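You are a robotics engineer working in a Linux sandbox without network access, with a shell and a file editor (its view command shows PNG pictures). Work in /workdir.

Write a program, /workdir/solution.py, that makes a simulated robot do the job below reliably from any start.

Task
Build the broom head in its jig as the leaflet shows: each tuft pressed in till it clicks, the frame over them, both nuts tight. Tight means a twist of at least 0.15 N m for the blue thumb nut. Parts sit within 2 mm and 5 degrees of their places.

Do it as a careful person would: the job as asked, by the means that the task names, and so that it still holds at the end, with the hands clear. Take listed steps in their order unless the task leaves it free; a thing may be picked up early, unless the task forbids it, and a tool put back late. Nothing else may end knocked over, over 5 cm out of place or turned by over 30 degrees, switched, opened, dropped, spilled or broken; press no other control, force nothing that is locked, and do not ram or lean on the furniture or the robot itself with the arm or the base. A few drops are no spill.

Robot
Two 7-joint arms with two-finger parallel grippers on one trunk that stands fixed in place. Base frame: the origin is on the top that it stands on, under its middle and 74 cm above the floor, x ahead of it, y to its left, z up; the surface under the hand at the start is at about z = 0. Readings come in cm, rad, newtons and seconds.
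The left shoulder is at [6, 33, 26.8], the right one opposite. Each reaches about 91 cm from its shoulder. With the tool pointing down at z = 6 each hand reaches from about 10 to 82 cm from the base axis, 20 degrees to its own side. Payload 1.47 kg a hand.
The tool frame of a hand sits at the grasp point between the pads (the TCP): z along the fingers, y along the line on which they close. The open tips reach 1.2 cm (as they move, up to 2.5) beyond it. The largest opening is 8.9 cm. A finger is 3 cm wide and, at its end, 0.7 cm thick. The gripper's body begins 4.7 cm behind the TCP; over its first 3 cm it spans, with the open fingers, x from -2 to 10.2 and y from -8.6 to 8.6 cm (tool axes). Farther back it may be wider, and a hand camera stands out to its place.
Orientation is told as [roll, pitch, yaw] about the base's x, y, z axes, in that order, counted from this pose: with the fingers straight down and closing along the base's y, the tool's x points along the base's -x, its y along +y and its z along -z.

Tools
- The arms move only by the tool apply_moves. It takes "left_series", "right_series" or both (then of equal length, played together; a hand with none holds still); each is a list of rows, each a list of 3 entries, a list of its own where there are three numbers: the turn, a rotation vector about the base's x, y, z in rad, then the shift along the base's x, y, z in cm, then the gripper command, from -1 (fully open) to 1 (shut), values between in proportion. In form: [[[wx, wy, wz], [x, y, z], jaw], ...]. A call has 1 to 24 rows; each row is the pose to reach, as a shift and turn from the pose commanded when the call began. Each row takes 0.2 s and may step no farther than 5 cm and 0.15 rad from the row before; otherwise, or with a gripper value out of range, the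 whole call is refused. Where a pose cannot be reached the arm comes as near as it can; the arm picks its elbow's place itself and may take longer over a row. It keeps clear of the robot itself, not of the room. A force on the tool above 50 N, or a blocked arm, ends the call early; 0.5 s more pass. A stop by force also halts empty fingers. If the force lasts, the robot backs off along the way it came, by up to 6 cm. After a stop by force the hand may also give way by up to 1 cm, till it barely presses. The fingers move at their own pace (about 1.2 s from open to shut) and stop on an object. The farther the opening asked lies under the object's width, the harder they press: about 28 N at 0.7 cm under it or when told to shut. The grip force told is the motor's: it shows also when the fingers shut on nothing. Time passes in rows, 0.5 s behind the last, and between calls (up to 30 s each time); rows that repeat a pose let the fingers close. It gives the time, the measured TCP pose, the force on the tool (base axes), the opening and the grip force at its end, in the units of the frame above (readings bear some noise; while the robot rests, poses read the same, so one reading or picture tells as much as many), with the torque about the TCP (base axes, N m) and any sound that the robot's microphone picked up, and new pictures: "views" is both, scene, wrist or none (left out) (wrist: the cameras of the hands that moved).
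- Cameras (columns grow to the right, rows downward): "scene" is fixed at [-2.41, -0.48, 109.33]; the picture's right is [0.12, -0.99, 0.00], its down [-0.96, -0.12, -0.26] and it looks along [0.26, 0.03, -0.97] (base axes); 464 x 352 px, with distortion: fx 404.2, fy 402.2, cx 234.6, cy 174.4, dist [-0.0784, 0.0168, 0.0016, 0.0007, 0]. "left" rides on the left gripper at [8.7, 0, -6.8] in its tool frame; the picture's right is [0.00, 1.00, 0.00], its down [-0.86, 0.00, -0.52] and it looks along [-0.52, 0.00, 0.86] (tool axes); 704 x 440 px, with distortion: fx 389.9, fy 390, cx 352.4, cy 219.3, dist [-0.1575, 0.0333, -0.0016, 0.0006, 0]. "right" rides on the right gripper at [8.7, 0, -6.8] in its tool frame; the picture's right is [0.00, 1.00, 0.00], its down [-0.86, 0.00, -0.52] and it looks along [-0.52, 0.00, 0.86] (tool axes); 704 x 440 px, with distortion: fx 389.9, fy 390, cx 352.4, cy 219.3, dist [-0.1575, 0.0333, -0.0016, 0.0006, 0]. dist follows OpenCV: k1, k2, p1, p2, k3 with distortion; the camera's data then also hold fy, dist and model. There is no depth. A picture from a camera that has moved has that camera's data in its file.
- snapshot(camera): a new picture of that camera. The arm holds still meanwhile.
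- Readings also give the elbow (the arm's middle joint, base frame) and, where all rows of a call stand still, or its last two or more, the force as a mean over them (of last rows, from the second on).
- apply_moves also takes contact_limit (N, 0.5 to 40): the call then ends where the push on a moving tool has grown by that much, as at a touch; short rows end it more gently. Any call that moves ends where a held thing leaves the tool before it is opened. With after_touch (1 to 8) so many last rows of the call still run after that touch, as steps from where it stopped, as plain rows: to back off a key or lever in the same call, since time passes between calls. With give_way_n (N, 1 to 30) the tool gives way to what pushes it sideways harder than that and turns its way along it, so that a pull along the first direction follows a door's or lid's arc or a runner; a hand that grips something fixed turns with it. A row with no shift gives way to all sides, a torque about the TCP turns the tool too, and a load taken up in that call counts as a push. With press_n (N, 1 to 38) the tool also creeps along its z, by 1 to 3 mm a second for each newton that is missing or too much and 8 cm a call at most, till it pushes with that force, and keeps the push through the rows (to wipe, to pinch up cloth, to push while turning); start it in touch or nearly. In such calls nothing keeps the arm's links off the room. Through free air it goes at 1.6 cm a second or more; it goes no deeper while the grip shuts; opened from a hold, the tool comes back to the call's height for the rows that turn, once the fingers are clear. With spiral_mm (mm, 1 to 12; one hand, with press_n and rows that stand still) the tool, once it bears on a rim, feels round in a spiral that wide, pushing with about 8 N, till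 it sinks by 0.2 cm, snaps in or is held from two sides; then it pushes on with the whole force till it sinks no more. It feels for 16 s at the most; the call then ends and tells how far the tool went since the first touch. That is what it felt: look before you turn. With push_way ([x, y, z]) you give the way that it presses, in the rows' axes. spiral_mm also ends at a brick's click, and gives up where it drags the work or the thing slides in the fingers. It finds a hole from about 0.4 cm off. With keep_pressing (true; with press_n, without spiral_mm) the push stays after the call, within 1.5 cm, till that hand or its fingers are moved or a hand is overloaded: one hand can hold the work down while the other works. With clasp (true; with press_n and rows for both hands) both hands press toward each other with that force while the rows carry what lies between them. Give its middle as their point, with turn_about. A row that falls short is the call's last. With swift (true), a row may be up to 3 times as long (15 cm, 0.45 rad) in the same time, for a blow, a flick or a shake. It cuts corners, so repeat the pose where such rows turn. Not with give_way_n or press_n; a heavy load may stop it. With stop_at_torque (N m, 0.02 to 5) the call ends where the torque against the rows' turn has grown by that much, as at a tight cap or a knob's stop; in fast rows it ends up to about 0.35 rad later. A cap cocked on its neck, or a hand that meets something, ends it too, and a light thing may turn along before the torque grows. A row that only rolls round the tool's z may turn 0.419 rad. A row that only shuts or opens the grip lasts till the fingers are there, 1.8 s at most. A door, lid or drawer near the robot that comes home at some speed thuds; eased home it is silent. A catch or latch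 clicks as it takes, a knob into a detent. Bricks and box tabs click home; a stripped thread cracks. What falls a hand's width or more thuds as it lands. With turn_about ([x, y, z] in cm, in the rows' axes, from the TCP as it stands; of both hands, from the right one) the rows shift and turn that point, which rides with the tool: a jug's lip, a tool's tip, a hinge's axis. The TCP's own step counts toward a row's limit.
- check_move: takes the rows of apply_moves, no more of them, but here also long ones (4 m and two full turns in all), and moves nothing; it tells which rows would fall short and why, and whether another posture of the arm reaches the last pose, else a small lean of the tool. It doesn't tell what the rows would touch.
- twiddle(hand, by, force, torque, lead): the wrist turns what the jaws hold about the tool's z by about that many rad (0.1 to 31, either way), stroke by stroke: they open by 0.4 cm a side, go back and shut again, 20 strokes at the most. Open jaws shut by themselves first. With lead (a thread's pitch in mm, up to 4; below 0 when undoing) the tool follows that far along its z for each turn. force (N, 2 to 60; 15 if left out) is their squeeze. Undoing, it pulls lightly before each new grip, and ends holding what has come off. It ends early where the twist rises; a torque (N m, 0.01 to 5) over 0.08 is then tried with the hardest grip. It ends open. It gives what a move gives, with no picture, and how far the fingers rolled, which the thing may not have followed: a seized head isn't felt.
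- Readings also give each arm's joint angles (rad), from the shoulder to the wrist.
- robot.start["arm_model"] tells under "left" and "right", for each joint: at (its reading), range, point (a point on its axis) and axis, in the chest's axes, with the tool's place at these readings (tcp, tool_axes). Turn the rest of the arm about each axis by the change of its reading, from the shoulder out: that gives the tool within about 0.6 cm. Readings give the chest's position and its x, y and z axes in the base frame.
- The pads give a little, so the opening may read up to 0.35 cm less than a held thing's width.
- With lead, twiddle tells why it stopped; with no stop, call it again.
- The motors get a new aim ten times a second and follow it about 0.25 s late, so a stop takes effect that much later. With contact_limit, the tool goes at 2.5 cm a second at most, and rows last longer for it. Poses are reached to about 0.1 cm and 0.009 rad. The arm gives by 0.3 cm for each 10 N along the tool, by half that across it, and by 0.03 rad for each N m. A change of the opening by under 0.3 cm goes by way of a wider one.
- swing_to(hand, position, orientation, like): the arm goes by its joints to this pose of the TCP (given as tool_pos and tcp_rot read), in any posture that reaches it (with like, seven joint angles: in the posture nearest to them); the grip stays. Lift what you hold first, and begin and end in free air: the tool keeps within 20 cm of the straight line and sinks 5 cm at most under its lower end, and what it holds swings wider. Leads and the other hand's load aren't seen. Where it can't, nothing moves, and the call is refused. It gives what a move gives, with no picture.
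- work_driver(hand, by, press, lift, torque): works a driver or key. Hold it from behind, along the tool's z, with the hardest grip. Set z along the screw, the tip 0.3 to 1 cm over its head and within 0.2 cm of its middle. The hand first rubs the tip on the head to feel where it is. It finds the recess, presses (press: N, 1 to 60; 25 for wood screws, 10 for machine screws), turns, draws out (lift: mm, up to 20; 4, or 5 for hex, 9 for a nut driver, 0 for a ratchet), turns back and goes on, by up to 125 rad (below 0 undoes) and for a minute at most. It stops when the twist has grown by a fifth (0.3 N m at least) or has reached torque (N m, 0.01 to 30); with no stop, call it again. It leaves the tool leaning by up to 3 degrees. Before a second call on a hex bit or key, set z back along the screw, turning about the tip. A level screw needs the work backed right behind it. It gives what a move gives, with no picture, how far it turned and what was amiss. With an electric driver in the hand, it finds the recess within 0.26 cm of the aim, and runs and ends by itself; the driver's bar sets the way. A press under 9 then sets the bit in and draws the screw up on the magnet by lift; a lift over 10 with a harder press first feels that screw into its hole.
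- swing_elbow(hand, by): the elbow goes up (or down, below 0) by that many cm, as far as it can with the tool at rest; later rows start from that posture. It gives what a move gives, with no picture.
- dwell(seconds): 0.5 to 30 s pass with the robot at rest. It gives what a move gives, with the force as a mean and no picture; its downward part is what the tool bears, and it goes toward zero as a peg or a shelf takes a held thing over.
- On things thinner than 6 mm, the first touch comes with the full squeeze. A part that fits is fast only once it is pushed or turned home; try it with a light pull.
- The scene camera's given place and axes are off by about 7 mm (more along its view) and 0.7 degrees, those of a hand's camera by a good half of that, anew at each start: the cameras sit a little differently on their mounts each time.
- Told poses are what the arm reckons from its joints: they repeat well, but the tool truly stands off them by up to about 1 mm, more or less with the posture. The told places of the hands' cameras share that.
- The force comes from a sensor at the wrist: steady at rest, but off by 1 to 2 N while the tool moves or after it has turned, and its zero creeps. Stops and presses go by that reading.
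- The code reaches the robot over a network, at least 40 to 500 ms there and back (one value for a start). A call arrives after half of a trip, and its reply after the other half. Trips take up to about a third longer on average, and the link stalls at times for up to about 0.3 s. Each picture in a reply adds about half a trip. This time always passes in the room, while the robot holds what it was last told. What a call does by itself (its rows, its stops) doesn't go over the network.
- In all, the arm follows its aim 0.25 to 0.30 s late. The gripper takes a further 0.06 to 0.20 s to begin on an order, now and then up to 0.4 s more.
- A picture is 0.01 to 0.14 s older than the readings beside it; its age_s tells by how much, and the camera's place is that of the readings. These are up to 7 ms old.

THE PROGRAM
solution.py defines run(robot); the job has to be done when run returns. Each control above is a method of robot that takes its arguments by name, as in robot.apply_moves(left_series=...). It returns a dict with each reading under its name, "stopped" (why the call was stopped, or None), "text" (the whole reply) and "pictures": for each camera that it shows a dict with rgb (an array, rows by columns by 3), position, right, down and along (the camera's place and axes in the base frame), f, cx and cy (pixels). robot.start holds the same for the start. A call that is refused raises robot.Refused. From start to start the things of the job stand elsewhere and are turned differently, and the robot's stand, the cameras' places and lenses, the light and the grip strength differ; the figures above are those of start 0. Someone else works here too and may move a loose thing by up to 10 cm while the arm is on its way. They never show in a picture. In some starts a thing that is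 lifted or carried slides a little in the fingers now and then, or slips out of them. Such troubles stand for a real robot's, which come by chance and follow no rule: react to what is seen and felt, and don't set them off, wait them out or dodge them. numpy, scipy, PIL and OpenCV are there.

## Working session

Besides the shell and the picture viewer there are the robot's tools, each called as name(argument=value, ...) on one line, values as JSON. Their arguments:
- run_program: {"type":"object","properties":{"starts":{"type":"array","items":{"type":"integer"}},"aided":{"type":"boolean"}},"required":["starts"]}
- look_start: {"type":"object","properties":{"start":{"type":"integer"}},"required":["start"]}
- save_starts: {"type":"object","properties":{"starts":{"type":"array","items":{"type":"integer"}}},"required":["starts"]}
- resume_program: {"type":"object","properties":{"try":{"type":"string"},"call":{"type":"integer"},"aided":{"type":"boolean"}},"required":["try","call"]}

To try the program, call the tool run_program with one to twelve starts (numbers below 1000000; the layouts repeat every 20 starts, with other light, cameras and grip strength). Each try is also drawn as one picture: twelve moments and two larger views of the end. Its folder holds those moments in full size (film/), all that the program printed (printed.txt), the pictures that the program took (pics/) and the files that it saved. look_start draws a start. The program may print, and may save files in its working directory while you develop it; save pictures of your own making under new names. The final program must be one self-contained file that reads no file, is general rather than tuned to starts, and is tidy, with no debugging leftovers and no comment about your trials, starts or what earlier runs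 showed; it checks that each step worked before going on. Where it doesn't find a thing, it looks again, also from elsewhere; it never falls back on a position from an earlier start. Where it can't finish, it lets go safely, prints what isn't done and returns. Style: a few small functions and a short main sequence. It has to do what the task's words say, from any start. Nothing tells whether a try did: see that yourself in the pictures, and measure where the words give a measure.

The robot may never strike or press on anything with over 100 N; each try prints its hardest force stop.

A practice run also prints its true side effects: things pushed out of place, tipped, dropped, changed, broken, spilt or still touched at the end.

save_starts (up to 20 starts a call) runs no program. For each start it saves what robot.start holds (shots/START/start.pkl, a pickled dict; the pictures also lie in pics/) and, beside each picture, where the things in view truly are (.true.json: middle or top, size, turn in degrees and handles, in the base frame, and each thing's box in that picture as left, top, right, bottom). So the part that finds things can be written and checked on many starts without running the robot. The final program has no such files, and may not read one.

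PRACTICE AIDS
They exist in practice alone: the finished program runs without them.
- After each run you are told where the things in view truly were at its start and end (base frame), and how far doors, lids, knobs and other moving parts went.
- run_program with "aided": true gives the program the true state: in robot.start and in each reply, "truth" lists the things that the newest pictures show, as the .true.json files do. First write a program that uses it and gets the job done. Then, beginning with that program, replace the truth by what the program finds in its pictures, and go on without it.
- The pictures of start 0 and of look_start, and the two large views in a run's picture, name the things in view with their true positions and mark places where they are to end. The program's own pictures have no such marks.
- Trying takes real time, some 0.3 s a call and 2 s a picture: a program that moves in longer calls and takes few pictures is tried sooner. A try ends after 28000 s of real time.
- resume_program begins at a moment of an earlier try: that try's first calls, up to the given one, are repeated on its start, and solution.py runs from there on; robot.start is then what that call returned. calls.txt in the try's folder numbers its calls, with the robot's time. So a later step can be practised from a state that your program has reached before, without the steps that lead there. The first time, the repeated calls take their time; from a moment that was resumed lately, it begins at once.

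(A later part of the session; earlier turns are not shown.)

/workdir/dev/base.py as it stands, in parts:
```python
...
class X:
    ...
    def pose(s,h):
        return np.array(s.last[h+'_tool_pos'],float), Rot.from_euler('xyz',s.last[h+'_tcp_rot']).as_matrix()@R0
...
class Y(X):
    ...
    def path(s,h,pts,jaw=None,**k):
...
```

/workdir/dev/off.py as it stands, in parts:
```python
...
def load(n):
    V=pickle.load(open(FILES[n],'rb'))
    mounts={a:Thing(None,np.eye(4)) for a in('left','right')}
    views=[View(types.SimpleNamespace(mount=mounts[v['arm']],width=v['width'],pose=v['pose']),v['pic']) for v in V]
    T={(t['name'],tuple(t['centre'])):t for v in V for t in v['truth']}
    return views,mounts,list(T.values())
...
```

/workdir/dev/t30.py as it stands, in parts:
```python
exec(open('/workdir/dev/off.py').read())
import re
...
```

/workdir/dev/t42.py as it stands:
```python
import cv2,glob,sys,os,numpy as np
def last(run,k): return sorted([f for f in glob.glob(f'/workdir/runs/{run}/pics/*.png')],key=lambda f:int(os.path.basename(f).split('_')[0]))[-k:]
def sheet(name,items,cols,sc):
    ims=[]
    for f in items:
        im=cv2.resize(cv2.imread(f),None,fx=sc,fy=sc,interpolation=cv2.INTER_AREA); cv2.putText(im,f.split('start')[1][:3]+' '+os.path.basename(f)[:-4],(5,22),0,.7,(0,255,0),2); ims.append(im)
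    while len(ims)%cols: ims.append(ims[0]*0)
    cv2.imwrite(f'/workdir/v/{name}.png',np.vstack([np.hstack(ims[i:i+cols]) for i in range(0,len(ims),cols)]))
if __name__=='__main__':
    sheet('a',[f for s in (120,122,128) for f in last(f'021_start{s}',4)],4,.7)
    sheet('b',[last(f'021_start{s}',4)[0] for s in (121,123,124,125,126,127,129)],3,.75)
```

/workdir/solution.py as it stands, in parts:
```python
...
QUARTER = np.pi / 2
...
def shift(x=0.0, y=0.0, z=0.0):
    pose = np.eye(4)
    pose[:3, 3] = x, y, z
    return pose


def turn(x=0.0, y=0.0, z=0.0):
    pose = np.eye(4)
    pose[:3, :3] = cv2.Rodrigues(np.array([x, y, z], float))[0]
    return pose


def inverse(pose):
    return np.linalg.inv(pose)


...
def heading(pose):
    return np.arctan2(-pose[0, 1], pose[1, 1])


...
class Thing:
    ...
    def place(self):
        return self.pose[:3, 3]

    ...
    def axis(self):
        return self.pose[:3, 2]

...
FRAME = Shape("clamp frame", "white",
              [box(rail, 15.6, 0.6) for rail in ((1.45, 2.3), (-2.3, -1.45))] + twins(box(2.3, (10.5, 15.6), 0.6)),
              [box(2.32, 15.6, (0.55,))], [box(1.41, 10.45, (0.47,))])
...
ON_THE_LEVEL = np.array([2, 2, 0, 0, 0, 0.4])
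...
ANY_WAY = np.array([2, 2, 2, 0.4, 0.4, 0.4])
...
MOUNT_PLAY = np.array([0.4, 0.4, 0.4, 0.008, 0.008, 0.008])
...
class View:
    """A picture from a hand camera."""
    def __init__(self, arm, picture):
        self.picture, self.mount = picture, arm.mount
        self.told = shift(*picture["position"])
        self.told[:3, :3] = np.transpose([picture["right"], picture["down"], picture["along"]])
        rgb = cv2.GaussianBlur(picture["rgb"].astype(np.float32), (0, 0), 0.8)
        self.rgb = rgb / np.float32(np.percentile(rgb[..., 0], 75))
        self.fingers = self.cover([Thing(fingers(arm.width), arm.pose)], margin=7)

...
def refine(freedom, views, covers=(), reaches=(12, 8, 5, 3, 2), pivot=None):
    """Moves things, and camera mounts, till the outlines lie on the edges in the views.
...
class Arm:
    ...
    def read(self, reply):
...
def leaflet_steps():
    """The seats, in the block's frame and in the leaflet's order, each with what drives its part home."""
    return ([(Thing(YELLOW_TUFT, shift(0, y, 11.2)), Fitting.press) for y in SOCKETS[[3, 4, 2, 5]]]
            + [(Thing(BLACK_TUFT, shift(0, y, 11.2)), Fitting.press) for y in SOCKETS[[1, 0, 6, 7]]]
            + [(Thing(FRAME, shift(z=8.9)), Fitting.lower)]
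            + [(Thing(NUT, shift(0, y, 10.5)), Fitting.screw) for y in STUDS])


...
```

View /workdir/v/a.png

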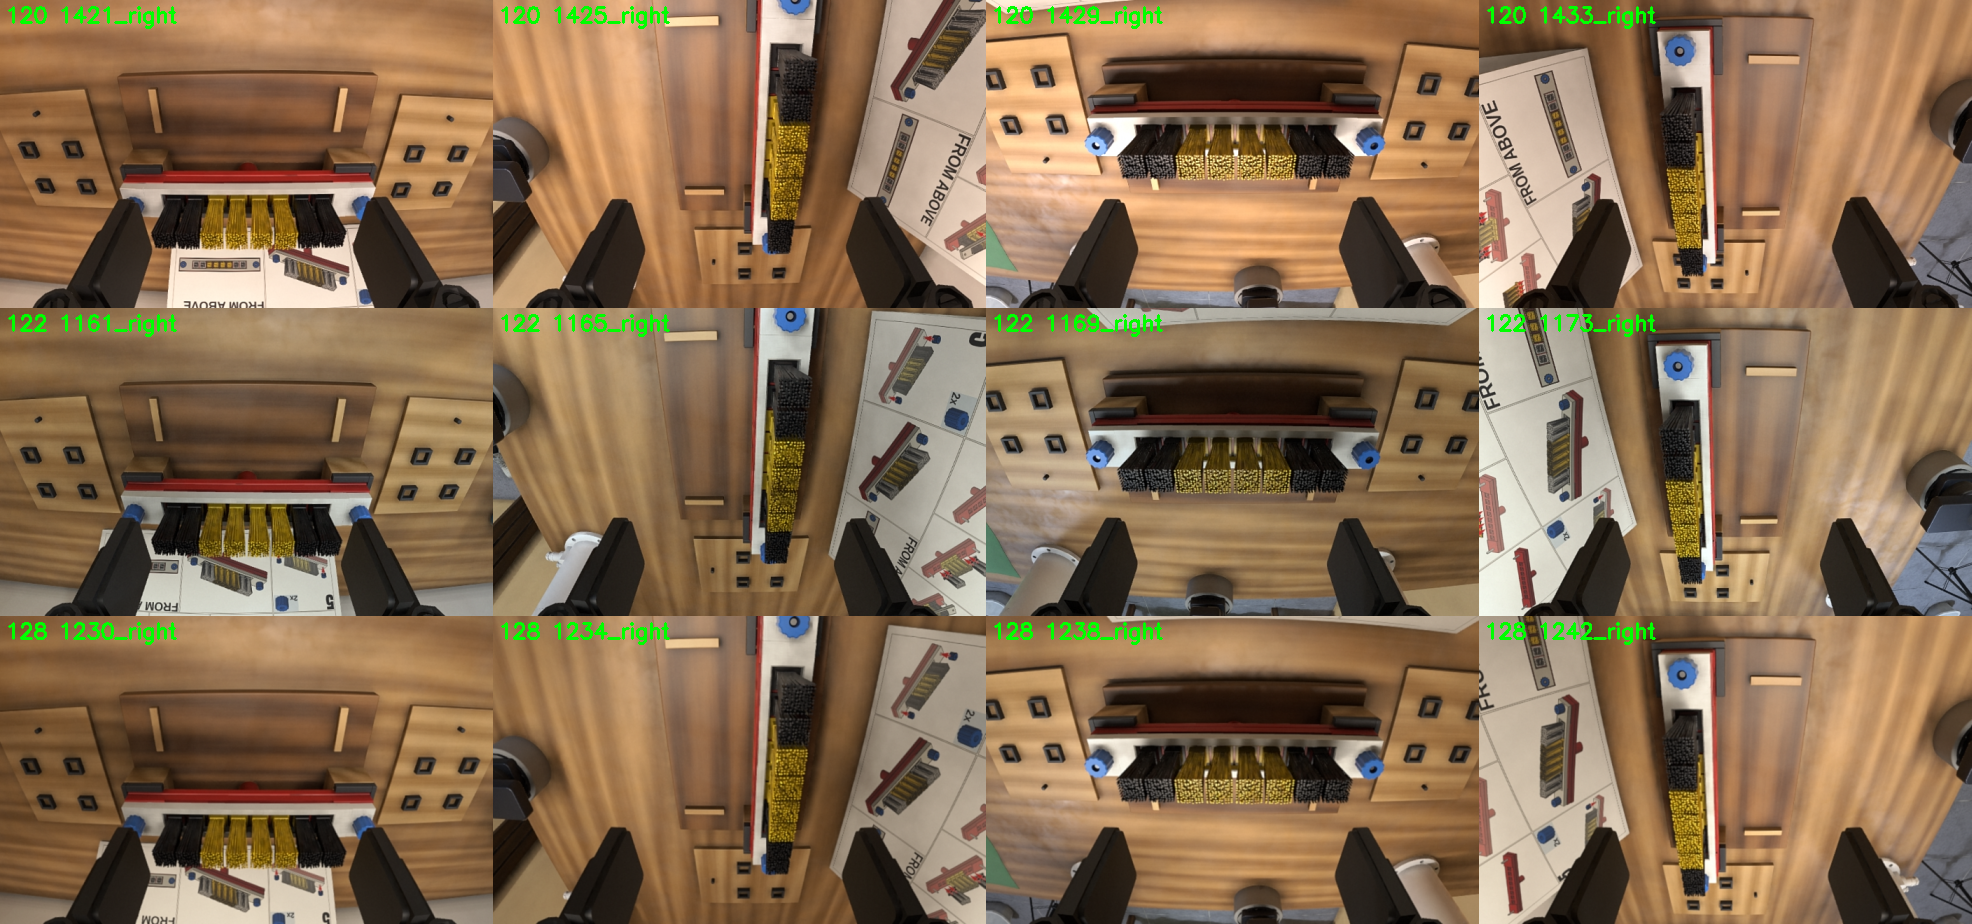

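View /workdir/v/b.png

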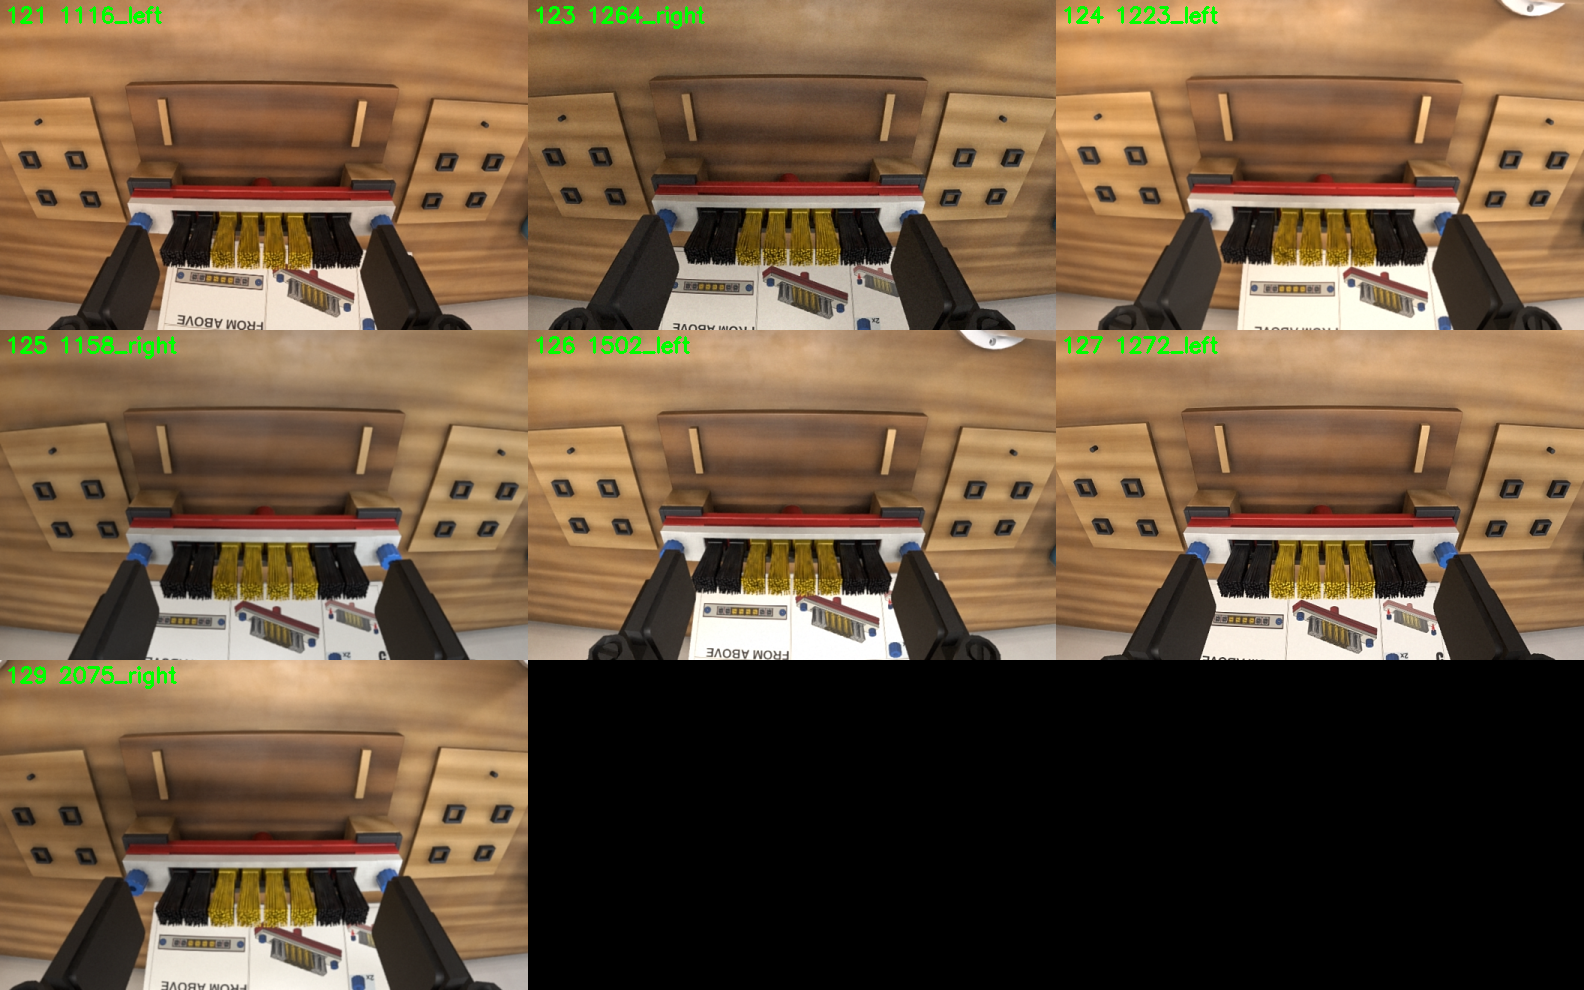

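```bash
cd /workdir && cat > dev/t43.py <<'E'
exec(open('/workdir/dev/off.py').read())
import json,os
FR={120:(39.3,4.8),122:(39.5,-5.1),128:(39.5,4.9),123:(39.5,-4.9),129:(34.5,.1)}
for s,xy in FR.items():
    F=sorted(glob.glob(f'/workdir/runs/021_start{s}/pics/*.png'),key=lambda f:int(os.path.basename(f).split('_')[0]))[-4:]
    m=Thing(None,np.eye(4)); V=[]
    cam=shift(8.7,0,-6.8); cam[:3,:3]=np.transpose([[0,1,0],[-.856,0,-.517],[-.517,0,.856]])
    for f in F:
        p=json.load(open(f[:-3]+'json')); p['rgb']=cv2.imread(f)[:,:,::-1]
        T=shift(*p['position']); T[:3,:3]=np.transpose([p['right'],p['down'],p['along']])
        V.append(View(types.SimpleNamespace(mount=m,width=8.9,pose=T@inverse(cam)),p))
    head=[Thing(t.shape,shift(*xy)@t.pose@turn(z=0 if t.shape is FRAME else QUARTER)) for t,_ in leaflet_steps()]
    fr=head[8]; q=refine({fr:ON_THE_LEVEL/8,m:MOUNT_PLAY},V,[h for h in head if h is not fr],reaches=(20,14,10,6,4,3,2))
    B=fr.pose@shift(z=-8.9); print(s,'frame fit %.2f'%q,fr.place,'yaw %.1f'%np.degrees(heading(fr.pose)))
    head=[Thing(t.shape,B@t.pose@turn(z=0 if t.shape is FRAME else QUARTER)) for t,_ in leaflet_steps()]
    for h in head[9:]:
        p=replace(h); q=refine({p:ANY_WAY},V,head[:8]); print('   nut',(p.place-h.place),'tilt %.1f fit %.2f'%(np.degrees(np.arccos(p.axis[2])),q))
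    o=[]
    for h in sorted(head[:8],key=lambda h:h.place[1]):
        p=replace(h); q=refine({p:np.array([.02,.02,.5,0,0,0])},V,[k for k in head[:8] if k is not h],reaches=(8,5,3,3)); o.append((p.place-h.place)[2])
    print('   tuft dz',np.array(o))
E
timeout 500 python3 dev/t43.py 2>&1 | tail -30; md5sum solution.py runs/021_start12[09]/solution.py; cat runs/021_start*/printed.txt | sort | uniq -c | cut -c1-150
```

```text
120 frame fit 0.90 [39.15  4.75  8.9 ] yaw -0.3
   nut [ 0.12  0.12 -0.04] tilt 3.9 fit 0.72
   nut [ 0.11  0.05 -0.06] tilt 1.4 fit 0.80
   tuft dz [ 0.03  0.03 -0.23 -0.23 -0.    0.09 -0.22 -0.02]
122 frame fit 0.93 [39.43 -5.11  8.9 ] yaw -0.4
   nut [-0.01  0.06 -0.03] tilt 2.1 fit 0.84
   nut [ 0.09  0.1  -0.01] tilt 0.5 fit 0.80
   tuft dz [-0.1  -0.1  -0.03 -0.06 -0.08 -0.08 -0.11 -0.09]
128 frame fit 0.93 [39.45  4.86  8.9 ] yaw -0.3
   nut [-0.08  0.13 -0.11] tilt 3.5 fit 0.82
   nut [0.08 0.17 0.13] tilt 11.7 fit 0.71
   tuft dz [-0.12 -0.12 -0.06 -0.06 -0.03 -0.09 -0.18 -0.15]
123 frame fit 0.92 [39.51 -4.91  8.9 ] yaw -0.2
   nut [ 0.02 -0.01 -0.01] tilt 1.8 fit 0.84
   nut [0.12 0.11 0.09] tilt 10.2 fit 0.76
   tuft dz [-0.06 -0.1  -0.07 -0.1  -0.09 -0.08 -0.14 -0.1 ]
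129 frame fit 0.89 [34.47  0.03  8.9 ] yaw -0.2
   nut [-0.02 -0.01 -0.06] tilt 3.4 fit 0.74
   nut [0.07 0.07 0.1 ] tilt 8.0 fit 0.66
   tuft dz [-0.05 -0.11 -0.07 -0.09 -0.02 -0.15 -0.13 -0.13]
e4319663450ac10fa5f3881151389e8e  solution.py
e4319663450ac10fa5f3881151389e8e  runs/021_start120/solution.py
e4319663450ac10fa5f3881151389e8e  runs/021_start129/solution.py
     10 The broom head is built.
      1 Trouble with a thumb nut: it slid down the stud and its thread does not take, so it has to be turned over
      1 Trouble with a thumb nut: the fingers missed it
      1 Trouble with a thumb nut: the right hand was stopped in row 3 (right hand): the held thing left the tool; the commanded pose is now the measur
      2 Trouble with a yellow tuft: it does not go in
      1 Trouble with a yellow tuft: the right arm refused a move: it found no way there; nothing moved
      1 Trouble with a yellow tuft: the right hand did not get there. stopped (right hand): the held thing left the tool; the commanded pose is now th
      1 Trouble with a yellow tuft: the right hand was stopped in row 6 (right hand): the held thing left the tool; the commanded pose is now the meas
      1 Trouble with a yellow tuft: the right hand was stopped in row 7 (right hand): the held thing left the tool; the commanded pose is now the meas
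```

run_program(starts=[130,131,132,133,134,135,136,137,138,139], aided=false)

```text
start 130: the program ran to its end; ended at 2162 s after 1647 calls; force stops 0; side effects: none; picture: runs/022_start130/film.png
truly, at the start (base frame, cm): white clamp frame middle [30.0, -5.0, 3.4], turned -90.0 degrees; black bristle tuft middle [34.9, 14.7, 4.3], turned -174.0 degrees; black bristle tuft middle [23.9, 37.8, 4.3], turned 179.0 degrees; black bristle tuft middle [45.7, 17.6, 5.2], turned -38.0 degrees; black bristle tuft middle [31.9, 38.1, 4.3], turned 39.0 degrees; yellow bristle tuft middle [34.7, -32.1, 5.2], turned -60.0 degrees; yellow bristle tuft middle [32.8, -25.1, 4.3], turned 66.0 degrees; yellow bristle tuft middle [46.8, -43.6, 5.2], turned 162.0 degrees; yellow bristle tuft middle [51.8, -38.3, 4.3], turned -106.0 degrees; blue thumb nut middle [47.4, 35.1, 1.5], turned -16.0 degrees; blue thumb nut middle [24.6, -33.2, 1.0], turned 156.0 degrees; red broom block middle [39.5, -5.0, 6.7], turned -90.0 degrees; broom jig middle [35.5, -5.0, 3.4], turned -90.0 degrees; black tuft board middle [37.5, 25.5, 1.0], turned -90.0 degrees; yellow tuft board middle [39.3, -36.0, 1.0], turned -88.0 degrees; broom head leaflet middle [64.0, -9.8, 13.3], turned -86.0 degrees
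truly, at the end (base frame, cm): white clamp frame middle [39.4, -5.0, 8.9], turned -90.0 degrees; black bristle tuft middle [39.6, 1.6, 11.2], turned 89.0 degrees; black bristle tuft middle [39.6, 4.2, 11.2], turned -91.0 degrees; black bristle tuft middle [39.5, -11.4, 11.2], turned 90.0 degrees; black bristle tuft middle [39.5, -14.0, 11.2], turned -90.0 degrees; yellow bristle tuft middle [39.5, -8.8, 11.2], turned -90.0 degrees; yellow bristle tuft middle [39.5, -1.0, 11.2], turned -90.0 degrees; yellow bristle tuft middle [39.5, -6.2, 11.2], turned 90.0 degrees; yellow bristle tuft middle [39.5, -3.6, 11.2], turned -90.0 degrees; blue thumb nut middle [39.6, 9.3, 10.5], turned 49.0 degrees; blue thumb nut middle [39.4, -19.1, 10.5], turned 123.0 degrees; orange t-shirt middle [41.1, 57.9, 3.5], its own corners (two of the hem, then the upper outer ends) [[38.3, 54.5, 0.6], [39.4, 60.3, 0.5], [37.9, 66.5, 0.5], [44.8, 53.1, 0.5]], the middle of its top edge [42.7, 63.5, 2.6], 20% lying open; blue washing tub middle [40.0, 58.0, 3.5], turned -90.0 degrees; dish cloth middle [11.6, 59.4, 0.0], its own corners [[-1.2, 72.4, 0.1], [-1.6, 47.5, 0.1], [23.7, 46.8, 0.1], [24.1, 71.7, 0.1]], 100% lying open; yellow tuft board middle [39.3, -36.0, 1.0], turned -88.0 degrees; black tuft board middle [37.5, 25.5, 1.0], turned -90.0 degrees
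Trouble with a black tuft: it does not go in
Trouble with a thumb nut: it is not all the way down
Trouble with a thumb nut: it is not all the way down
Trouble with a thumb nut: it is not all the way down
Trouble with a thumb nut: it is not all the way down
The broom head is built.

start 131: the program ran to its end; ended at 2610 s after 1674 calls; force stops 0; side effects: none; picture: runs/022_start131/film.png
truly, at the start (base frame, cm): white clamp frame middle [30.0, 15.0, 3.4], turned -90.0 degrees; black bristle tuft middle [21.9, 58.1, 1.2], turned -35.0 degrees; black bristle tuft middle [50.7, 32.9, 4.3], turned 8.0 degrees; black bristle tuft middle [32.0, 58.4, 4.3], turned -25.0 degrees; black bristle tuft middle [44.2, 35.8, 4.3], turned 66.0 degrees; yellow bristle tuft middle [52.1, -10.1, 4.3], turned 19.0 degrees; yellow bristle tuft middle [19.5, -5.6, 4.3], turned 109.0 degrees; yellow bristle tuft middle [24.0, -12.8, 4.3], turned -108.0 degrees; yellow bristle tuft middle [36.3, -30.1, 4.3], turned -31.0 degrees; blue thumb nut middle [22.1, 37.6, 1.0], turned -56.0 degrees; blue thumb nut middle [34.4, -14.9, 1.9], turned 154.0 degrees; red broom block middle [39.5, 15.0, 6.7], turned -90.0 degrees; yellow tuft board middle [37.5, -15.5, 1.0], turned -90.0 degrees; broom jig middle [35.5, 15.0, 3.4], turned -90.0 degrees; broom head leaflet middle [64.0, 15.8, 13.3], turned -91.0 degrees; black tuft board middle [37.5, 45.5, 1.0], turned -90.0 degrees
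truly, at the end (base frame, cm): white clamp frame middle [39.4, 15.1, 8.9], turned -90.0 degrees; black bristle tuft middle [39.5, 24.1, 11.2], turned 90.0 degrees; black bristle tuft middle [39.4, 5.9, 11.2], turned 90.0 degrees; black bristle tuft middle [39.4, 8.5, 11.2], turned -90.0 degrees; black bristle tuft middle [39.5, 21.5, 11.2], turned 89.0 degrees; yellow bristle tuft middle [39.5, 18.9, 11.2], turned -91.0 degrees; yellow bristle tuft middle [39.5, 16.3, 11.2], turned 90.0 degrees; yellow bristle tuft middle [39.4, 11.1, 11.2], turned 90.0 degrees; yellow bristle tuft middle [39.5, 13.7, 11.2], turned -90.0 degrees; blue thumb nut middle [39.5, 29.2, 10.5], turned 114.0 degrees; blue thumb nut middle [39.4, 0.8, 10.5], turned -37.0 degrees; black tuft board middle [37.5, 45.5, 1.0], turned -90.0 degrees; orange t-shirt middle [41.1, 77.9, 3.5], its own corners (two of the hem, then the upper outer ends) [[38.3, 74.5, 0.6], [39.4, 80.3, 0.5], [37.9, 86.5, 0.5], [44.8, 73.1, 0.5]], the middle of its top edge [42.6, 83.5, 2.6], 20% lying open; blue washing tub middle [40.0, 78.0, 3.5], turned -90.0 degrees; yellow tuft board middle [37.5, -15.5, 1.0], turned -90.0 degrees; dish cloth middle [11.6, 79.4, 0.0], its own corners [[-1.2, 92.4, 0.1], [-1.6, 67.5, 0.1], [23.6, 66.8, 0.1], [24.1, 91.7, 0.1]], 100% lying open
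Trouble with a thumb nut: the left hand did not get there. stopped (left hand): the held thing left the tool; the commanded pose is now the measured one
Trouble with a thumb nut: it slid down the stud and its thread does not take, so it has to be turned over
Trouble with a thumb nut: it slid down the stud and its thread does not take, so it has to be turned over
The broom head is built.

start 132: the program ran to its end; ended at 1896 s after 1324 calls; force stops 0; side effects: none; picture: runs/022_start132/film.png
truly, at the start (base frame, cm): white clamp frame middle [30.0, 5.0, 3.4], turned -90.0 degrees; black bristle tuft middle [27.4, 42.0, 5.2], turned 159.0 degrees; black bristle tuft middle [44.3, 43.3, 5.2], turned -120.0 degrees; black bristle tuft middle [31.6, 25.5, 4.3], turned 118.0 degrees; black bristle tuft middle [52.9, 31.2, 4.3], turned 114.0 degrees; yellow bristle tuft middle [49.4, 5.8, 4.3], turned -173.0 degrees; yellow bristle tuft middle [48.1, -22.4, 5.2], turned 130.0 degrees; yellow bristle tuft middle [29.0, -33.5, 5.2], turned 131.0 degrees; yellow bristle tuft middle [37.9, -40.4, 4.3], turned -115.0 degrees; blue thumb nut middle [42.5, 24.2, 1.2], turned -167.0 degrees; red broom block middle [39.5, 5.0, 6.7], turned -90.0 degrees; yellow tuft board middle [38.9, -25.9, 1.0], turned -93.0 degrees; broom jig middle [35.5, 5.0, 3.4], turned -90.0 degrees; broom head leaflet middle [63.5, 6.2, 13.3], turned -86.0 degrees; black tuft board middle [37.5, 35.5, 1.0], turned -90.0 degrees
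truly, at the end (base frame, cm): white clamp frame middle [39.4, 5.0, 8.9], turned -90.0 degrees; black bristle tuft middle [39.5, 14.1, 11.2], turned -90.0 degrees; black bristle tuft middle [39.4, -1.5, 11.2], turned 90.0 degrees; black bristle tuft middle [39.5, 11.5, 11.2], turned 89.0 degrees; black bristle tuft middle [39.4, -4.1, 11.2], turned -90.0 degrees; yellow bristle tuft middle [39.4, 8.9, 11.2], turned 90.0 degrees; yellow bristle tuft middle [39.4, 6.3, 11.2], turned 90.0 degrees; yellow bristle tuft middle [39.4, 1.1, 11.2], turned 90.0 degrees; yellow bristle tuft middle [39.4, 3.7, 11.2], turned 90.0 degrees; blue thumb nut middle [39.5, 19.2, 10.5], turned 127.0 degrees; orange t-shirt middle [41.1, 67.9, 3.5], its own corners (two of the hem, then the upper outer ends) [[38.3, 64.5, 0.6], [39.4, 70.3, 0.5], [37.9, 76.5, 0.5], [44.8, 63.1, 0.5]], the middle of its top edge [42.7, 73.5, 2.6], 20% lying open; blue washing tub middle [40.0, 68.0, 3.5], turned -90.0 degrees; dish cloth middle [11.6, 69.4, 0.0], its own corners [[-1.2, 82.4, 0.1], [-1.6, 57.5, 0.1], [23.6, 56.8, 0.1], [24.1, 81.7, 0.1]], 100% lying open; black tuft board middle [37.5, 35.5, 1.0], turned -90.0 degrees; yellow tuft board middle [38.9, -25.9, 1.0], turned -93.0 degrees
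Trouble with a thumb nut: it is no longer where it was
The broom head is built.

start 133: the program ran to its end; ended at 2051 s after 1280 calls; force stops 0; side effects: none; picture: runs/022_start133/film.png
truly, at the start (base frame, cm): white clamp frame middle [25.0, -10.0, 3.4], turned -90.0 degrees; black bristle tuft middle [47.5, 17.1, 1.2], turned 160.0 degrees; black bristle tuft middle [33.6, 34.1, 2.7], turned 139.0 degrees; black bristle tuft middle [40.7, 29.2, 5.2], turned 123.0 degrees; black bristle tuft middle [32.2, 13.7, 5.2], turned -2.0 degrees; yellow bristle tuft middle [24.8, -35.0, 5.2], turned -180.0 degrees; yellow bristle tuft middle [44.1, -15.6, 4.3], turned 145.0 degrees; yellow bristle tuft middle [44.0, -22.4, 4.3], turned -9.0 degrees; blue thumb nut middle [41.5, 10.0, 1.2], turned -162.0 degrees; blue thumb nut middle [35.1, -36.9, 1.9], turned 78.0 degrees; red broom block middle [34.5, -10.0, 6.7], turned -90.0 degrees; black tuft board middle [32.4, 21.7, 1.0], turned -95.0 degrees; yellow tuft board middle [33.8, -39.5, 1.0], turned -91.0 degrees; broom jig middle [30.5, -10.0, 3.4], turned -90.0 degrees; broom head leaflet middle [58.9, -10.1, 13.3], turned -87.0 degrees
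truly, at the end (base frame, cm): white clamp frame middle [34.5, -10.0, 8.9], turned -90.0 degrees; black bristle tuft middle [34.5, -0.9, 11.2], turned -91.0 degrees; black bristle tuft middle [34.5, -3.5, 11.2], turned -90.0 degrees; black bristle tuft middle [34.5, -16.5, 11.2], turned 90.0 degrees; black bristle tuft middle [34.5, -19.1, 11.2], turned -90.0 degrees; yellow bristle tuft middle [34.5, -6.1, 11.2], turned 90.0 degrees; yellow bristle tuft middle [34.5, -13.9, 11.2], turned -90.0 degrees; yellow bristle tuft middle [34.5, -8.7, 11.2], turned -90.0 degrees; yellow bristle tuft middle [34.5, -11.3, 11.2], turned 90.0 degrees; blue thumb nut middle [34.4, -24.2, 10.5], turned 70.0 degrees; blue thumb nut middle [34.6, 4.2, 10.5], turned -102.0 degrees; orange t-shirt middle [36.1, 52.9, 3.5], its own corners (two of the hem, then the upper outer ends) [[33.3, 49.6, 0.6], [34.4, 55.4, 0.5], [32.9, 61.6, 0.5], [39.8, 48.1, 0.5]], the middle of its top edge [37.7, 58.6, 2.6], 20% lying open; blue washing tub middle [35.0, 53.0, 3.5], turned -90.0 degrees; yellow tuft board middle [33.8, -39.5, 1.0], turned -91.0 degrees; black tuft board middle [32.4, 21.7, 1.0], turned -95.0 degrees; dish cloth middle [6.6, 54.4, 0.0], its own corners [[-6.2, 67.4, 0.1], [-6.6, 42.5, 0.1], [18.7, 41.8, 0.1], [19.1, 66.7, 0.1]], 100% lying open
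The broom head is built.

start 134: the program ran to its end; ended at 3884 s after 2421 calls; force stops 0; side effects: pressed on wallx- with the arm or base; picture: runs/022_start134/film.png
truly, at the start (base frame, cm): white clamp frame middle [24.9, 14.9, 3.4], turned -89.0 degrees; black bristle tuft middle [29.8, 33.1, 2.5], turned 158.0 degrees; black bristle tuft middle [29.8, 58.0, 4.3], turned 70.0 degrees; black bristle tuft middle [17.1, 36.5, 4.3], turned -42.0 degrees; black bristle tuft middle [27.0, 53.5, 5.2], turned -93.0 degrees; yellow bristle tuft middle [12.1, -13.5, 4.3], turned -119.0 degrees; yellow bristle tuft middle [10.6, -4.1, 4.3], turned 67.0 degrees; yellow bristle tuft middle [20.7, -11.5, 4.3], turned -174.0 degrees; yellow bristle tuft middle [10.9, 14.8, 4.3], turned 124.0 degrees; blue thumb nut middle [42.8, 46.3, 1.9], turned 176.0 degrees; blue thumb nut middle [41.5, -29.7, 1.0], turned -14.0 degrees; dish cloth middle [6.6, 79.4, 0.0], its own corners [[-6.2, 92.4, 0.1], [-6.6, 67.5, 0.1], [18.6, 66.8, 0.1], [19.1, 91.7, 0.1]], 100% lying open; red broom block middle [34.5, 15.0, 6.7], turned -90.0 degrees; broom jig middle [30.5, 15.0, 3.4], turned -90.0 degrees; yellow tuft board middle [34.9, -14.2, 1.0], turned -89.0 degrees; orange t-shirt middle [36.1, 77.9, 3.5], its own corners (two of the hem, then the upper outer ends) [[33.3, 74.5, 0.6], [34.4, 80.3, 0.5], [32.9, 86.5, 0.5], [39.8, 73.1, 0.5]], the middle of its top edge [37.6, 83.5, 2.6], 20% lying open
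truly, at the end (base frame, cm): white clamp frame middle [34.5, 15.0, 8.9], turned -91.0 degrees; black bristle tuft middle [34.6, 24.1, 11.2], turned -91.0 degrees; black bristle tuft middle [34.5, 8.5, 11.2], turned -90.0 degrees; black bristle tuft middle [34.6, 21.5, 11.2], turned 90.0 degrees; black bristle tuft middle [34.4, 5.9, 11.2], turned 90.0 degrees; yellow bristle tuft middle [34.6, 18.9, 11.2], turned 90.0 degrees; yellow bristle tuft middle [34.5, 11.1, 11.2], turned 90.0 degrees; yellow bristle tuft middle [34.5, 13.7, 11.2], turned -91.0 degrees; yellow bristle tuft middle [34.5, 16.3, 11.2], turned -91.0 degrees; blue thumb nut middle [34.7, 29.2, 10.5], turned -36.0 degrees; blue thumb nut middle [34.4, 0.8, 10.5], turned -126.0 degrees; black tuft board middle [32.5, 45.5, 1.0], turned -90.0 degrees; orange t-shirt middle [36.1, 77.9, 3.5], its own corners (two of the hem, then the upper outer ends) [[33.3, 74.5, 0.6], [34.4, 80.3, 0.5], [32.9, 86.5, 0.5], [39.8, 73.1, 0.5]], the middle of its top edge [37.6, 83.5, 2.6], 20% lying open; blue washing tub middle [35.0, 78.0, 3.5], turned -90.0 degrees; yellow tuft board middle [34.9, -14.2, 1.0], turned -89.0 degrees; dish cloth middle [6.6, 79.4, 0.0], its own corners [[-6.2, 92.4, 0.1], [-6.6, 67.5, 0.1], [18.6, 66.8, 0.1], [19.1, 91.7, 0.1]], 100% lying open
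Trouble with a yellow tuft: the right hand was stopped in row 7 (right hand): the held thing left the tool; the commanded pose is now the measured one
Trouble with a yellow tuft: the right hand was stopped in row 1 (right hand): the arm was blocked (forearm on something outside); the commanded pose is now the measured one
Trouble with a yellow tuft: the fingers missed it
Trouble with a thumb nut: it slid down the stud and its thread does not take, so it has to be turned over
The broom head is built.

start 135: the program ran to its end; ended at 2389 s after 1422 calls; force stops 0; side effects: none; picture: runs/022_start135/film.png
truly, at the start (base frame, cm): white clamp frame middle [30.0, -5.0, 3.4], turned -90.0 degrees; black bristle tuft middle [39.5, 31.9, 5.2], turned -109.0 degrees; black bristle tuft middle [53.0, 23.6, 4.3], turned -147.0 degrees; black bristle tuft middle [39.7, 15.3, 4.3], turned -57.0 degrees; black bristle tuft middle [18.9, 13.1, 4.3], turned 67.0 degrees; yellow bristle tuft middle [35.6, -48.3, 4.3], turned -18.0 degrees; yellow bristle tuft middle [27.6, -27.6, 5.2], turned 27.0 degrees; yellow bristle tuft middle [49.5, -40.1, 4.3], turned -122.0 degrees; yellow bristle tuft middle [35.6, -29.2, 5.2], turned -167.0 degrees; blue thumb nut middle [23.9, 19.4, 1.0], turned -152.0 degrees; blue thumb nut middle [22.4, -29.6, 1.0], turned 142.0 degrees; red broom block middle [39.5, -5.0, 6.7], turned -90.0 degrees; yellow tuft board middle [37.5, -35.5, 1.0], turned -90.0 degrees; broom head leaflet middle [63.9, -8.0, 13.3], turned -93.0 degrees; broom jig middle [35.5, -5.0, 3.4], turned -90.0 degrees; black tuft board middle [37.5, 25.5, 1.0], turned -90.0 degrees
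truly, at the end (base frame, cm): white clamp frame middle [39.5, -4.9, 8.9], turned -91.0 degrees; black bristle tuft middle [39.5, -11.4, 11.2], turned 89.0 degrees; black bristle tuft middle [39.6, 1.6, 11.2], turned -90.0 degrees; black bristle tuft middle [39.6, 4.2, 11.2], turned 90.0 degrees; yellow bristle tuft middle [39.6, -1.0, 11.2], turned -91.0 degrees; yellow bristle tuft middle [39.5, -8.8, 11.2], turned 89.0 degrees; yellow bristle tuft middle [39.5, -6.2, 11.2], turned -90.0 degrees; yellow bristle tuft middle [39.5, -3.6, 11.2], turned -91.0 degrees; blue thumb nut middle [39.7, 9.3, 10.5], turned -165.0 degrees; orange t-shirt middle [41.1, 57.9, 3.5], its own corners (two of the hem, then the upper outer ends) [[38.3, 54.5, 0.6], [39.4, 60.3, 0.5], [37.9, 66.5, 0.5], [44.8, 53.1, 0.5]], the middle of its top edge [42.7, 63.5, 2.6], 20% lying open; blue washing tub middle [40.0, 58.0, 3.5], turned -90.0 degrees; dish cloth middle [11.6, 59.4, 0.0], its own corners [[-1.2, 72.4, 0.1], [-1.6, 47.5, 0.1], [23.7, 46.8, 0.1], [24.1, 71.7, 0.1]], 100% lying open; yellow tuft board middle [37.5, -35.5, 1.0], turned -90.0 degrees; black tuft board middle [37.5, 25.5, 1.0], turned -90.0 degrees
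Trouble with a yellow tuft: the right hand did not get there. stopped (right hand): the held thing left the tool; the commanded pose is now the measured one
Trouble with a yellow tuft: the right hand was stopped in row 6 (right hand): the held thing left the tool; the commanded pose is now the measured one
The broom head is built.

start 136: the program ran to its end; ended at 1755 s after 1112 calls; force stops 0; side effects: none; picture: runs/022_start136/film.png
truly, at the start (base frame, cm): white clamp frame middle [30.0, 5.0, 3.4], turned -90.0 degrees; black bristle tuft middle [20.6, 23.2, 4.3], turned 53.0 degrees; black bristle tuft middle [45.3, 24.9, 4.3], turned -113.0 degrees; black bristle tuft middle [22.3, 40.2, 4.3], turned 40.0 degrees; black bristle tuft middle [39.9, 46.3, 4.3], turned 111.0 degrees; yellow bristle tuft middle [22.4, -22.0, 4.3], turned -77.0 degrees; yellow bristle tuft middle [32.9, -19.9, 5.2], turned 9.0 degrees; yellow bristle tuft middle [51.3, -24.5, 4.3], turned -145.0 degrees; yellow bristle tuft middle [41.5, -15.3, 4.3], turned -47.0 degrees; blue thumb nut middle [21.6, 29.3, 1.0], turned -45.0 degrees; blue thumb nut middle [42.5, -37.7, 1.0], turned 9.0 degrees; red broom block middle [39.5, 5.0, 6.7], turned -90.0 degrees; broom jig middle [35.5, 5.0, 3.4], turned -90.0 degrees; broom head leaflet middle [61.0, 2.1, 13.3], turned -88.0 degrees; black tuft board middle [37.5, 35.5, 1.0], turned -90.0 degrees; yellow tuft board middle [37.5, -25.5, 1.0], turned -90.0 degrees
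truly, at the end (base frame, cm): white clamp frame middle [39.5, 5.0, 8.9], turned -90.0 degrees; blue thumb nut middle [39.6, 19.2, 10.5], turned -116.0 degrees; orange t-shirt middle [41.1, 67.9, 3.5], its own corners (two of the hem, then the upper outer ends) [[38.3, 64.5, 0.6], [39.4, 70.3, 0.5], [37.9, 76.5, 0.5], [44.8, 63.1, 0.5]], the middle of its top edge [42.7, 73.5, 2.6], 20% lying open; blue washing tub middle [40.0, 68.0, 3.5], turned -90.0 degrees; dish cloth middle [11.6, 69.4, 0.0], its own corners [[-1.2, 82.4, 0.1], [-1.6, 57.5, 0.1], [23.6, 56.8, 0.1], [24.1, 81.7, 0.1]], 100% lying open; black tuft board middle [37.5, 35.5, 1.0], turned -90.0 degrees; yellow tuft board middle [37.5, -25.5, 1.0], turned -90.0 degrees
The broom head is built.

start 137: the program ran to its end; ended at 1986 s after 1289 calls; force stops 0; side effects: none; picture: runs/022_start137/film.png
truly, at the start (base frame, cm): white clamp frame middle [30.0, 15.0, 3.4], turned -90.0 degrees; black bristle tuft middle [23.5, 34.0, 1.6], turned -28.0 degrees; black bristle tuft middle [23.0, 54.7, 4.3], turned -19.0 degrees; black bristle tuft middle [51.1, 58.9, 4.3], turned 84.0 degrees; black bristle tuft middle [49.0, 23.4, 4.3], turned -79.0 degrees; yellow bristle tuft middle [21.6, -11.8, 4.3], turned -100.0 degrees; yellow bristle tuft middle [35.6, -28.8, 4.3], turned 41.0 degrees; yellow bristle tuft middle [50.2, -1.5, 4.3], turned 14.0 degrees; yellow bristle tuft middle [49.7, -26.2, 4.3], turned 28.0 degrees; blue thumb nut middle [37.0, 58.4, 1.0], turned -11.0 degrees; blue thumb nut middle [41.5, -30.2, 1.0], turned -111.0 degrees; red broom block middle [39.5, 15.0, 6.7], turned -90.0 degrees; broom jig middle [35.5, 15.0, 3.4], turned -90.0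 degrees; yellow tuft board middle [37.5, -15.5, 1.0], turned -90.0 degrees; broom head leaflet middle [63.9, 11.8, 13.3], turned -88.0 degrees
truly, at the end (base frame, cm): white clamp frame middle [39.5, 15.0, 8.9], turned -91.0 degrees; black bristle tuft middle [39.6, 24.1, 11.2], turned -90.0 degrees; black bristle tuft middle [39.5, 8.5, 11.2], turned 90.0 degrees; black bristle tuft middle [39.5, 5.9, 11.2], turned 89.0 degrees; black bristle tuft middle [39.6, 21.5, 11.2], turned -90.0 degrees; yellow bristle tuft middle [39.6, 18.9, 11.2], turned -91.0 degrees; yellow bristle tuft middle [39.6, 16.3, 11.2], turned -91.0 degrees; yellow bristle tuft middle [39.5, 11.1, 11.2], turned 90.0 degrees; yellow bristle tuft middle [39.6, 13.7, 11.2], turned 90.0 degrees; blue thumb nut middle [39.7, 29.2, 10.5], turned 67.0 degrees; blue thumb nut middle [39.4, 0.8, 10.5], turned -65.0 degrees; black tuft board middle [38.7, 44.1, 1.0], turned -97.0 degrees; orange t-shirt middle [41.1, 77.9, 3.5], its own corners (two of the hem, then the upper outer ends) [[38.3, 74.5, 0.6], [39.4, 80.3, 0.5], [37.9, 86.5, 0.5], [44.8, 73.1, 0.5]], the middle of its top edge [42.6, 83.5, 2.6], 20% lying open; blue washing tub middle [40.0, 78.0, 3.5], turned -90.0 degrees; yellow tuft board middle [37.5, -15.5, 1.0], turned -90.0 degrees; dish cloth middle [11.6, 79.4, 0.0], its own corners [[-1.2, 92.4, 0.1], [-1.6, 67.5, 0.1], [23.6, 66.8, 0.1], [24.1, 91.7, 0.1]], 100% lying open
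Trouble with a black tuft: the left hand falls short
Trouble with a black tuft: the left hand falls short
Trouble with a thumb nut: it is no longer where it was
The broom head is built.

start 138: the program ran to its end; ended at 1527 s after 999 calls; force stops 0; side effects: none; picture: runs/022_start138/film.png
truly, at the start (base frame, cm): white clamp frame middle [30.0, -5.0, 3.4], turned -90.0 degrees; black bristle tuft middle [50.7, 29.6, 4.3], turned 45.0 degrees; black bristle tuft middle [52.2, 21.0, 4.3], turned -30.0 degrees; black bristle tuft middle [22.0, 18.7, 4.3], turned 160.0 degrees; black bristle tuft middle [43.7, 14.5, 4.3], turned 83.0 degrees; yellow bristle tuft middle [42.2, -48.9, 4.3], turned 79.0 degrees; yellow bristle tuft middle [49.4, -18.7, 4.3], turned -147.0 degrees; yellow bristle tuft middle [32.4, -25.1, 4.3], turned 68.0 degrees; yellow bristle tuft middle [14.7, -24.2, 4.3], turned 98.0 degrees; blue thumb nut middle [40.3, 22.3, 1.9], turned -149.0 degrees; blue thumb nut middle [21.6, -32.4, 1.0], turned 0.0 degrees; red broom block middle [39.5, -5.0, 6.7], turned -90.0 degrees; broom jig middle [35.5, -5.0, 3.4], turned -90.0 degrees; yellow tuft board middle [37.5, -35.5, 1.0], turned -90.0 degrees; black tuft board middle [37.5, 25.5, 1.0], turned -90.0 degrees; broom head leaflet middle [64.0, -11.5, 13.3], turned -92.0 degrees
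truly, at the end (base frame, cm): white clamp frame middle [39.6, -5.0, 8.9], turned -90.0 degrees; black bristle tuft middle [39.5, -11.5, 11.2], turned 91.0 degrees; black bristle tuft middle [39.5, -14.1, 11.2], turned 90.0 degrees; black bristle tuft middle [39.6, 4.1, 11.2], turned -90.0 degrees; black bristle tuft middle [39.6, 1.5, 11.2], turned 90.0 degrees; yellow bristle tuft middle [39.6, -6.3, 11.2], turned -90.0 degrees; yellow bristle tuft middle [39.6, -3.7, 11.2], turned 89.0 degrees; yellow bristle tuft middle [39.5, -8.9, 11.2], turned 89.0 degrees; yellow bristle tuft middle [39.6, -1.1, 11.2], turned -90.0 degrees; blue thumb nut middle [39.6, 9.2, 10.5], turned -162.0 degrees; blue thumb nut middle [39.5, -19.2, 10.5], turned -51.0 degrees; orange t-shirt middle [41.1, 57.9, 3.5], its own corners (two of the hem, then the upper outer ends) [[38.3, 54.5, 0.6], [39.4, 60.3, 0.5], [37.9, 66.5, 0.5], [44.8, 53.1, 0.5]], the middle of its top edge [42.7, 63.5, 2.6], 20% lying open; blue washing tub middle [40.0, 58.0, 3.5], turned -90.0 degrees; dish cloth middle [11.6, 59.4, 0.0], its own corners [[-1.2, 72.4, 0.1], [-1.6, 47.5, 0.1], [23.7, 46.8, 0.1], [24.1, 71.7, 0.1]], 100% lying open; yellow tuft board middle [37.5, -35.5, 1.0], turned -90.0 degrees; black tuft board middle [37.5, 25.5, 1.0], turned -90.0 degrees
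Trouble with a thumb nut: the right hand was stopped in row 9 (right hand): the held thing left the tool; the commanded pose is now the measured one
The broom head is built.

start 139: the program ran to its end; ended at 1464 s after 1030 calls; force stops 0; side effects: none; picture: runs/022_start139/film.png
truly, at the start (base frame, cm): white clamp frame middle [25.0, 0.0, 3.4], turned -90.0 degrees; black bristle tuft middle [17.2, 24.6, 4.3], turned 154.0 degrees; black bristle tuft middle [30.5, 20.9, 4.3], turned -19.0 degrees; black bristle tuft middle [41.1, 26.8, 5.2], turned 150.0 degrees; black bristle tuft middle [46.8, 28.0, 4.3], turned 115.0 degrees; yellow bristle tuft middle [17.7, -26.9, 4.3], turned -27.0 degrees; yellow bristle tuft middle [41.1, -32.8, 5.2], turned -108.0 degrees; yellow bristle tuft middle [47.7, -24.7, 4.3], turned 19.0 degrees; yellow bristle tuft middle [34.7, -31.4, 5.2], turned -28.0 degrees; blue thumb nut middle [39.5, 20.5, 1.0], turned -143.0 degrees; blue thumb nut middle [39.0, -19.7, 1.0], turned -129.0 degrees; red broom block middle [34.5, 0.0, 6.7], turned -90.0 degrees; yellow tuft board middle [32.5, -30.5, 1.0], turned -90.0 degrees; broom jig middle [30.5, 0.0, 3.4], turned -90.0 degrees; broom head leaflet middle [59.3, 3.1, 13.3], turned -91.0 degrees; black tuft board middle [32.5, 30.5, 1.0], turned -90.0 degrees
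truly, at the end (base frame, cm): white clamp frame middle [34.5, 0.1, 8.9], turned -91.0 degrees; black bristle tuft middle [34.6, 9.1, 11.2], turned -90.0 degrees; black bristle tuft middle [34.6, 6.5, 11.2], turned 90.0 degrees; black bristle tuft middle [34.5, -6.5, 11.2], turned -90.0 degrees; black bristle tuft middle [34.5, -9.1, 11.2], turned -90.0 degrees; yellow bristle tuft middle [34.6, 3.9, 11.2], turned 89.0 degrees; yellow bristle tuft middle [34.6, 1.3, 11.2], turned -90.0 degrees; yellow bristle tuft middle [34.6, -1.3, 11.2], turned 89.0 degrees; yellow bristle tuft middle [34.5, -3.9, 11.2], turned -90.0 degrees; blue thumb nut middle [34.6, 14.2, 10.5], turned 101.0 degrees; blue thumb nut middle [34.5, -14.2, 10.5], turned 109.0 degrees; orange t-shirt middle [36.1, 62.9, 3.5], its own corners (two of the hem, then the upper outer ends) [[33.3, 59.5, 0.6], [34.4, 65.3, 0.5], [32.9, 71.5, 0.5], [39.8, 58.1, 0.5]], the middle of its top edge [37.7, 68.5, 2.6], 20% lying open; blue washing tub middle [35.0, 63.0, 3.5], turned -90.0 degrees; dish cloth middle [6.6, 64.4, 0.0], its own corners [[-6.2, 77.4, 0.1], [-6.6, 52.5, 0.1], [18.6, 51.8, 0.1], [19.1, 76.7, 0.1]], 100% lying open; yellow tuft board middle [32.5, -30.5, 1.0], turned -90.0 degrees; black tuft board middle [32.5, 30.6, 1.0], turned -90.0 degrees
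The broom head is built.
```

```bash
cd /workdir; python3 - <<'E'
import sys; sys.path.insert(0,'dev')
from t42 import *
import json
sheet('a',[f for s in (132,135,136) for f in last(f'022_start{s}',4)],4,.6)
F=last('022_start134',10000); prev=None
C=[l.split() for l in open('runs/022_start134/calls.txt')]; S=[c for c in C if c[3]=='snapshot']
F=[f for f in F if not os.path.basename(f).startswith('000')]
print(len(F),len(S))
for f,c in list(zip(F,S))[:170]:
    p=json.load(open(f[:-3]+'json'))
    if abs(p['position'][2]-34.8)>.6: print(c[0],c[1],os.path.basename(f)[:-4],p['position'],np.round(p['along'],2))
E
grep -v "apply_moves$\|swing_to$\|snapshot$" runs/022_start134/calls.txt | head; ls runs/022_start134/film
```

```text
374 374
10 14.9 012_left [17.46, 2.01, 33.84] [ 0.52 -0.   -0.86]
79 122.7 095_right [15.87, -12.09, 23.01] [ 0.27  0.03 -0.96]
90 139.8 108_right [56.89, -29.06, 20.19] [-0.28 -0.   -0.96]
166 262.2 193_right [59.63, -29.26, 21.01] [-0.51  0.01 -0.86]
180 281.4 208_right [34.55, 2.38, 25.18] [-0.    0.51 -0.86]
190 293.1 219_right [34.38, 2.31, 24.72] [ 0.    0.52 -0.85]
205 348.6 236_left [18.78, 2.72, 14.94] [-0.48  0.73 -0.48]
216 365.0 248_left [53.26, 62.71, 12.86] [-0.44 -0.76 -0.49]
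288 486.5 325_left [51.86, 61.08, 20.83] [-0.24 -0.46 -0.85]
302 504.8 340_left [34.55, 27.42, 25.16] [-0.   -0.52 -0.86]
317 545.7 356_right [19.09, -1.13, 14.98] [-0.43 -0.77 -0.48]
402 694.3 445_right [24.25, -9.9, 14.85] [-0.81  0.33 -0.48]
413 711.0 456_right [50.37, -17.43, 12.5] [ 0.01 -0.88 -0.48]
557 950.6 605_right [51.85, -7.1, 10.6] [-0.25 -0.84 -0.48]
568 968.7 616_right [48.54, -22.81, 21.33] [ 0.23 -0.41 -0.88]
640 1091.9 690_right [45.85, -18.15, 20.98] [ 0.26 -0.45 -0.86]
654 1113.1 705_right [34.57, -0.24, 25.3] [-0.    0.52 -0.86]
664 1124.6 715_right [34.5, -0.27, 25.04] [-0.    0.54 -0.84]
677 1158.7 728_right [27.85, -28.31, 16.06] [ 0.49 -0.16 -0.86]
688 1178.6 740_right [46.93, -40.4, 13.1] [ 0.16  0.49 -0.86]
768 1316.9 822_right [47.15, -46.29, 10.19] [ 0.16  0.86 -0.48]
846 1446.2 901_right [40.04, -46.48, 10.71] [ 0.25  0.84 -0.48]
854 1462.0 910_right [46.36, -31.54, 19.21] [ 0.45  0.25 -0.85]
00_0s.png
01_46s.png
02_155s.png
03_271s.png
04_562s.png
05_945s.png
06_1310s.png
07_1610s.png
08_2228s.png
09_2743s.png
10_3548s.png
11_3884s.png
```

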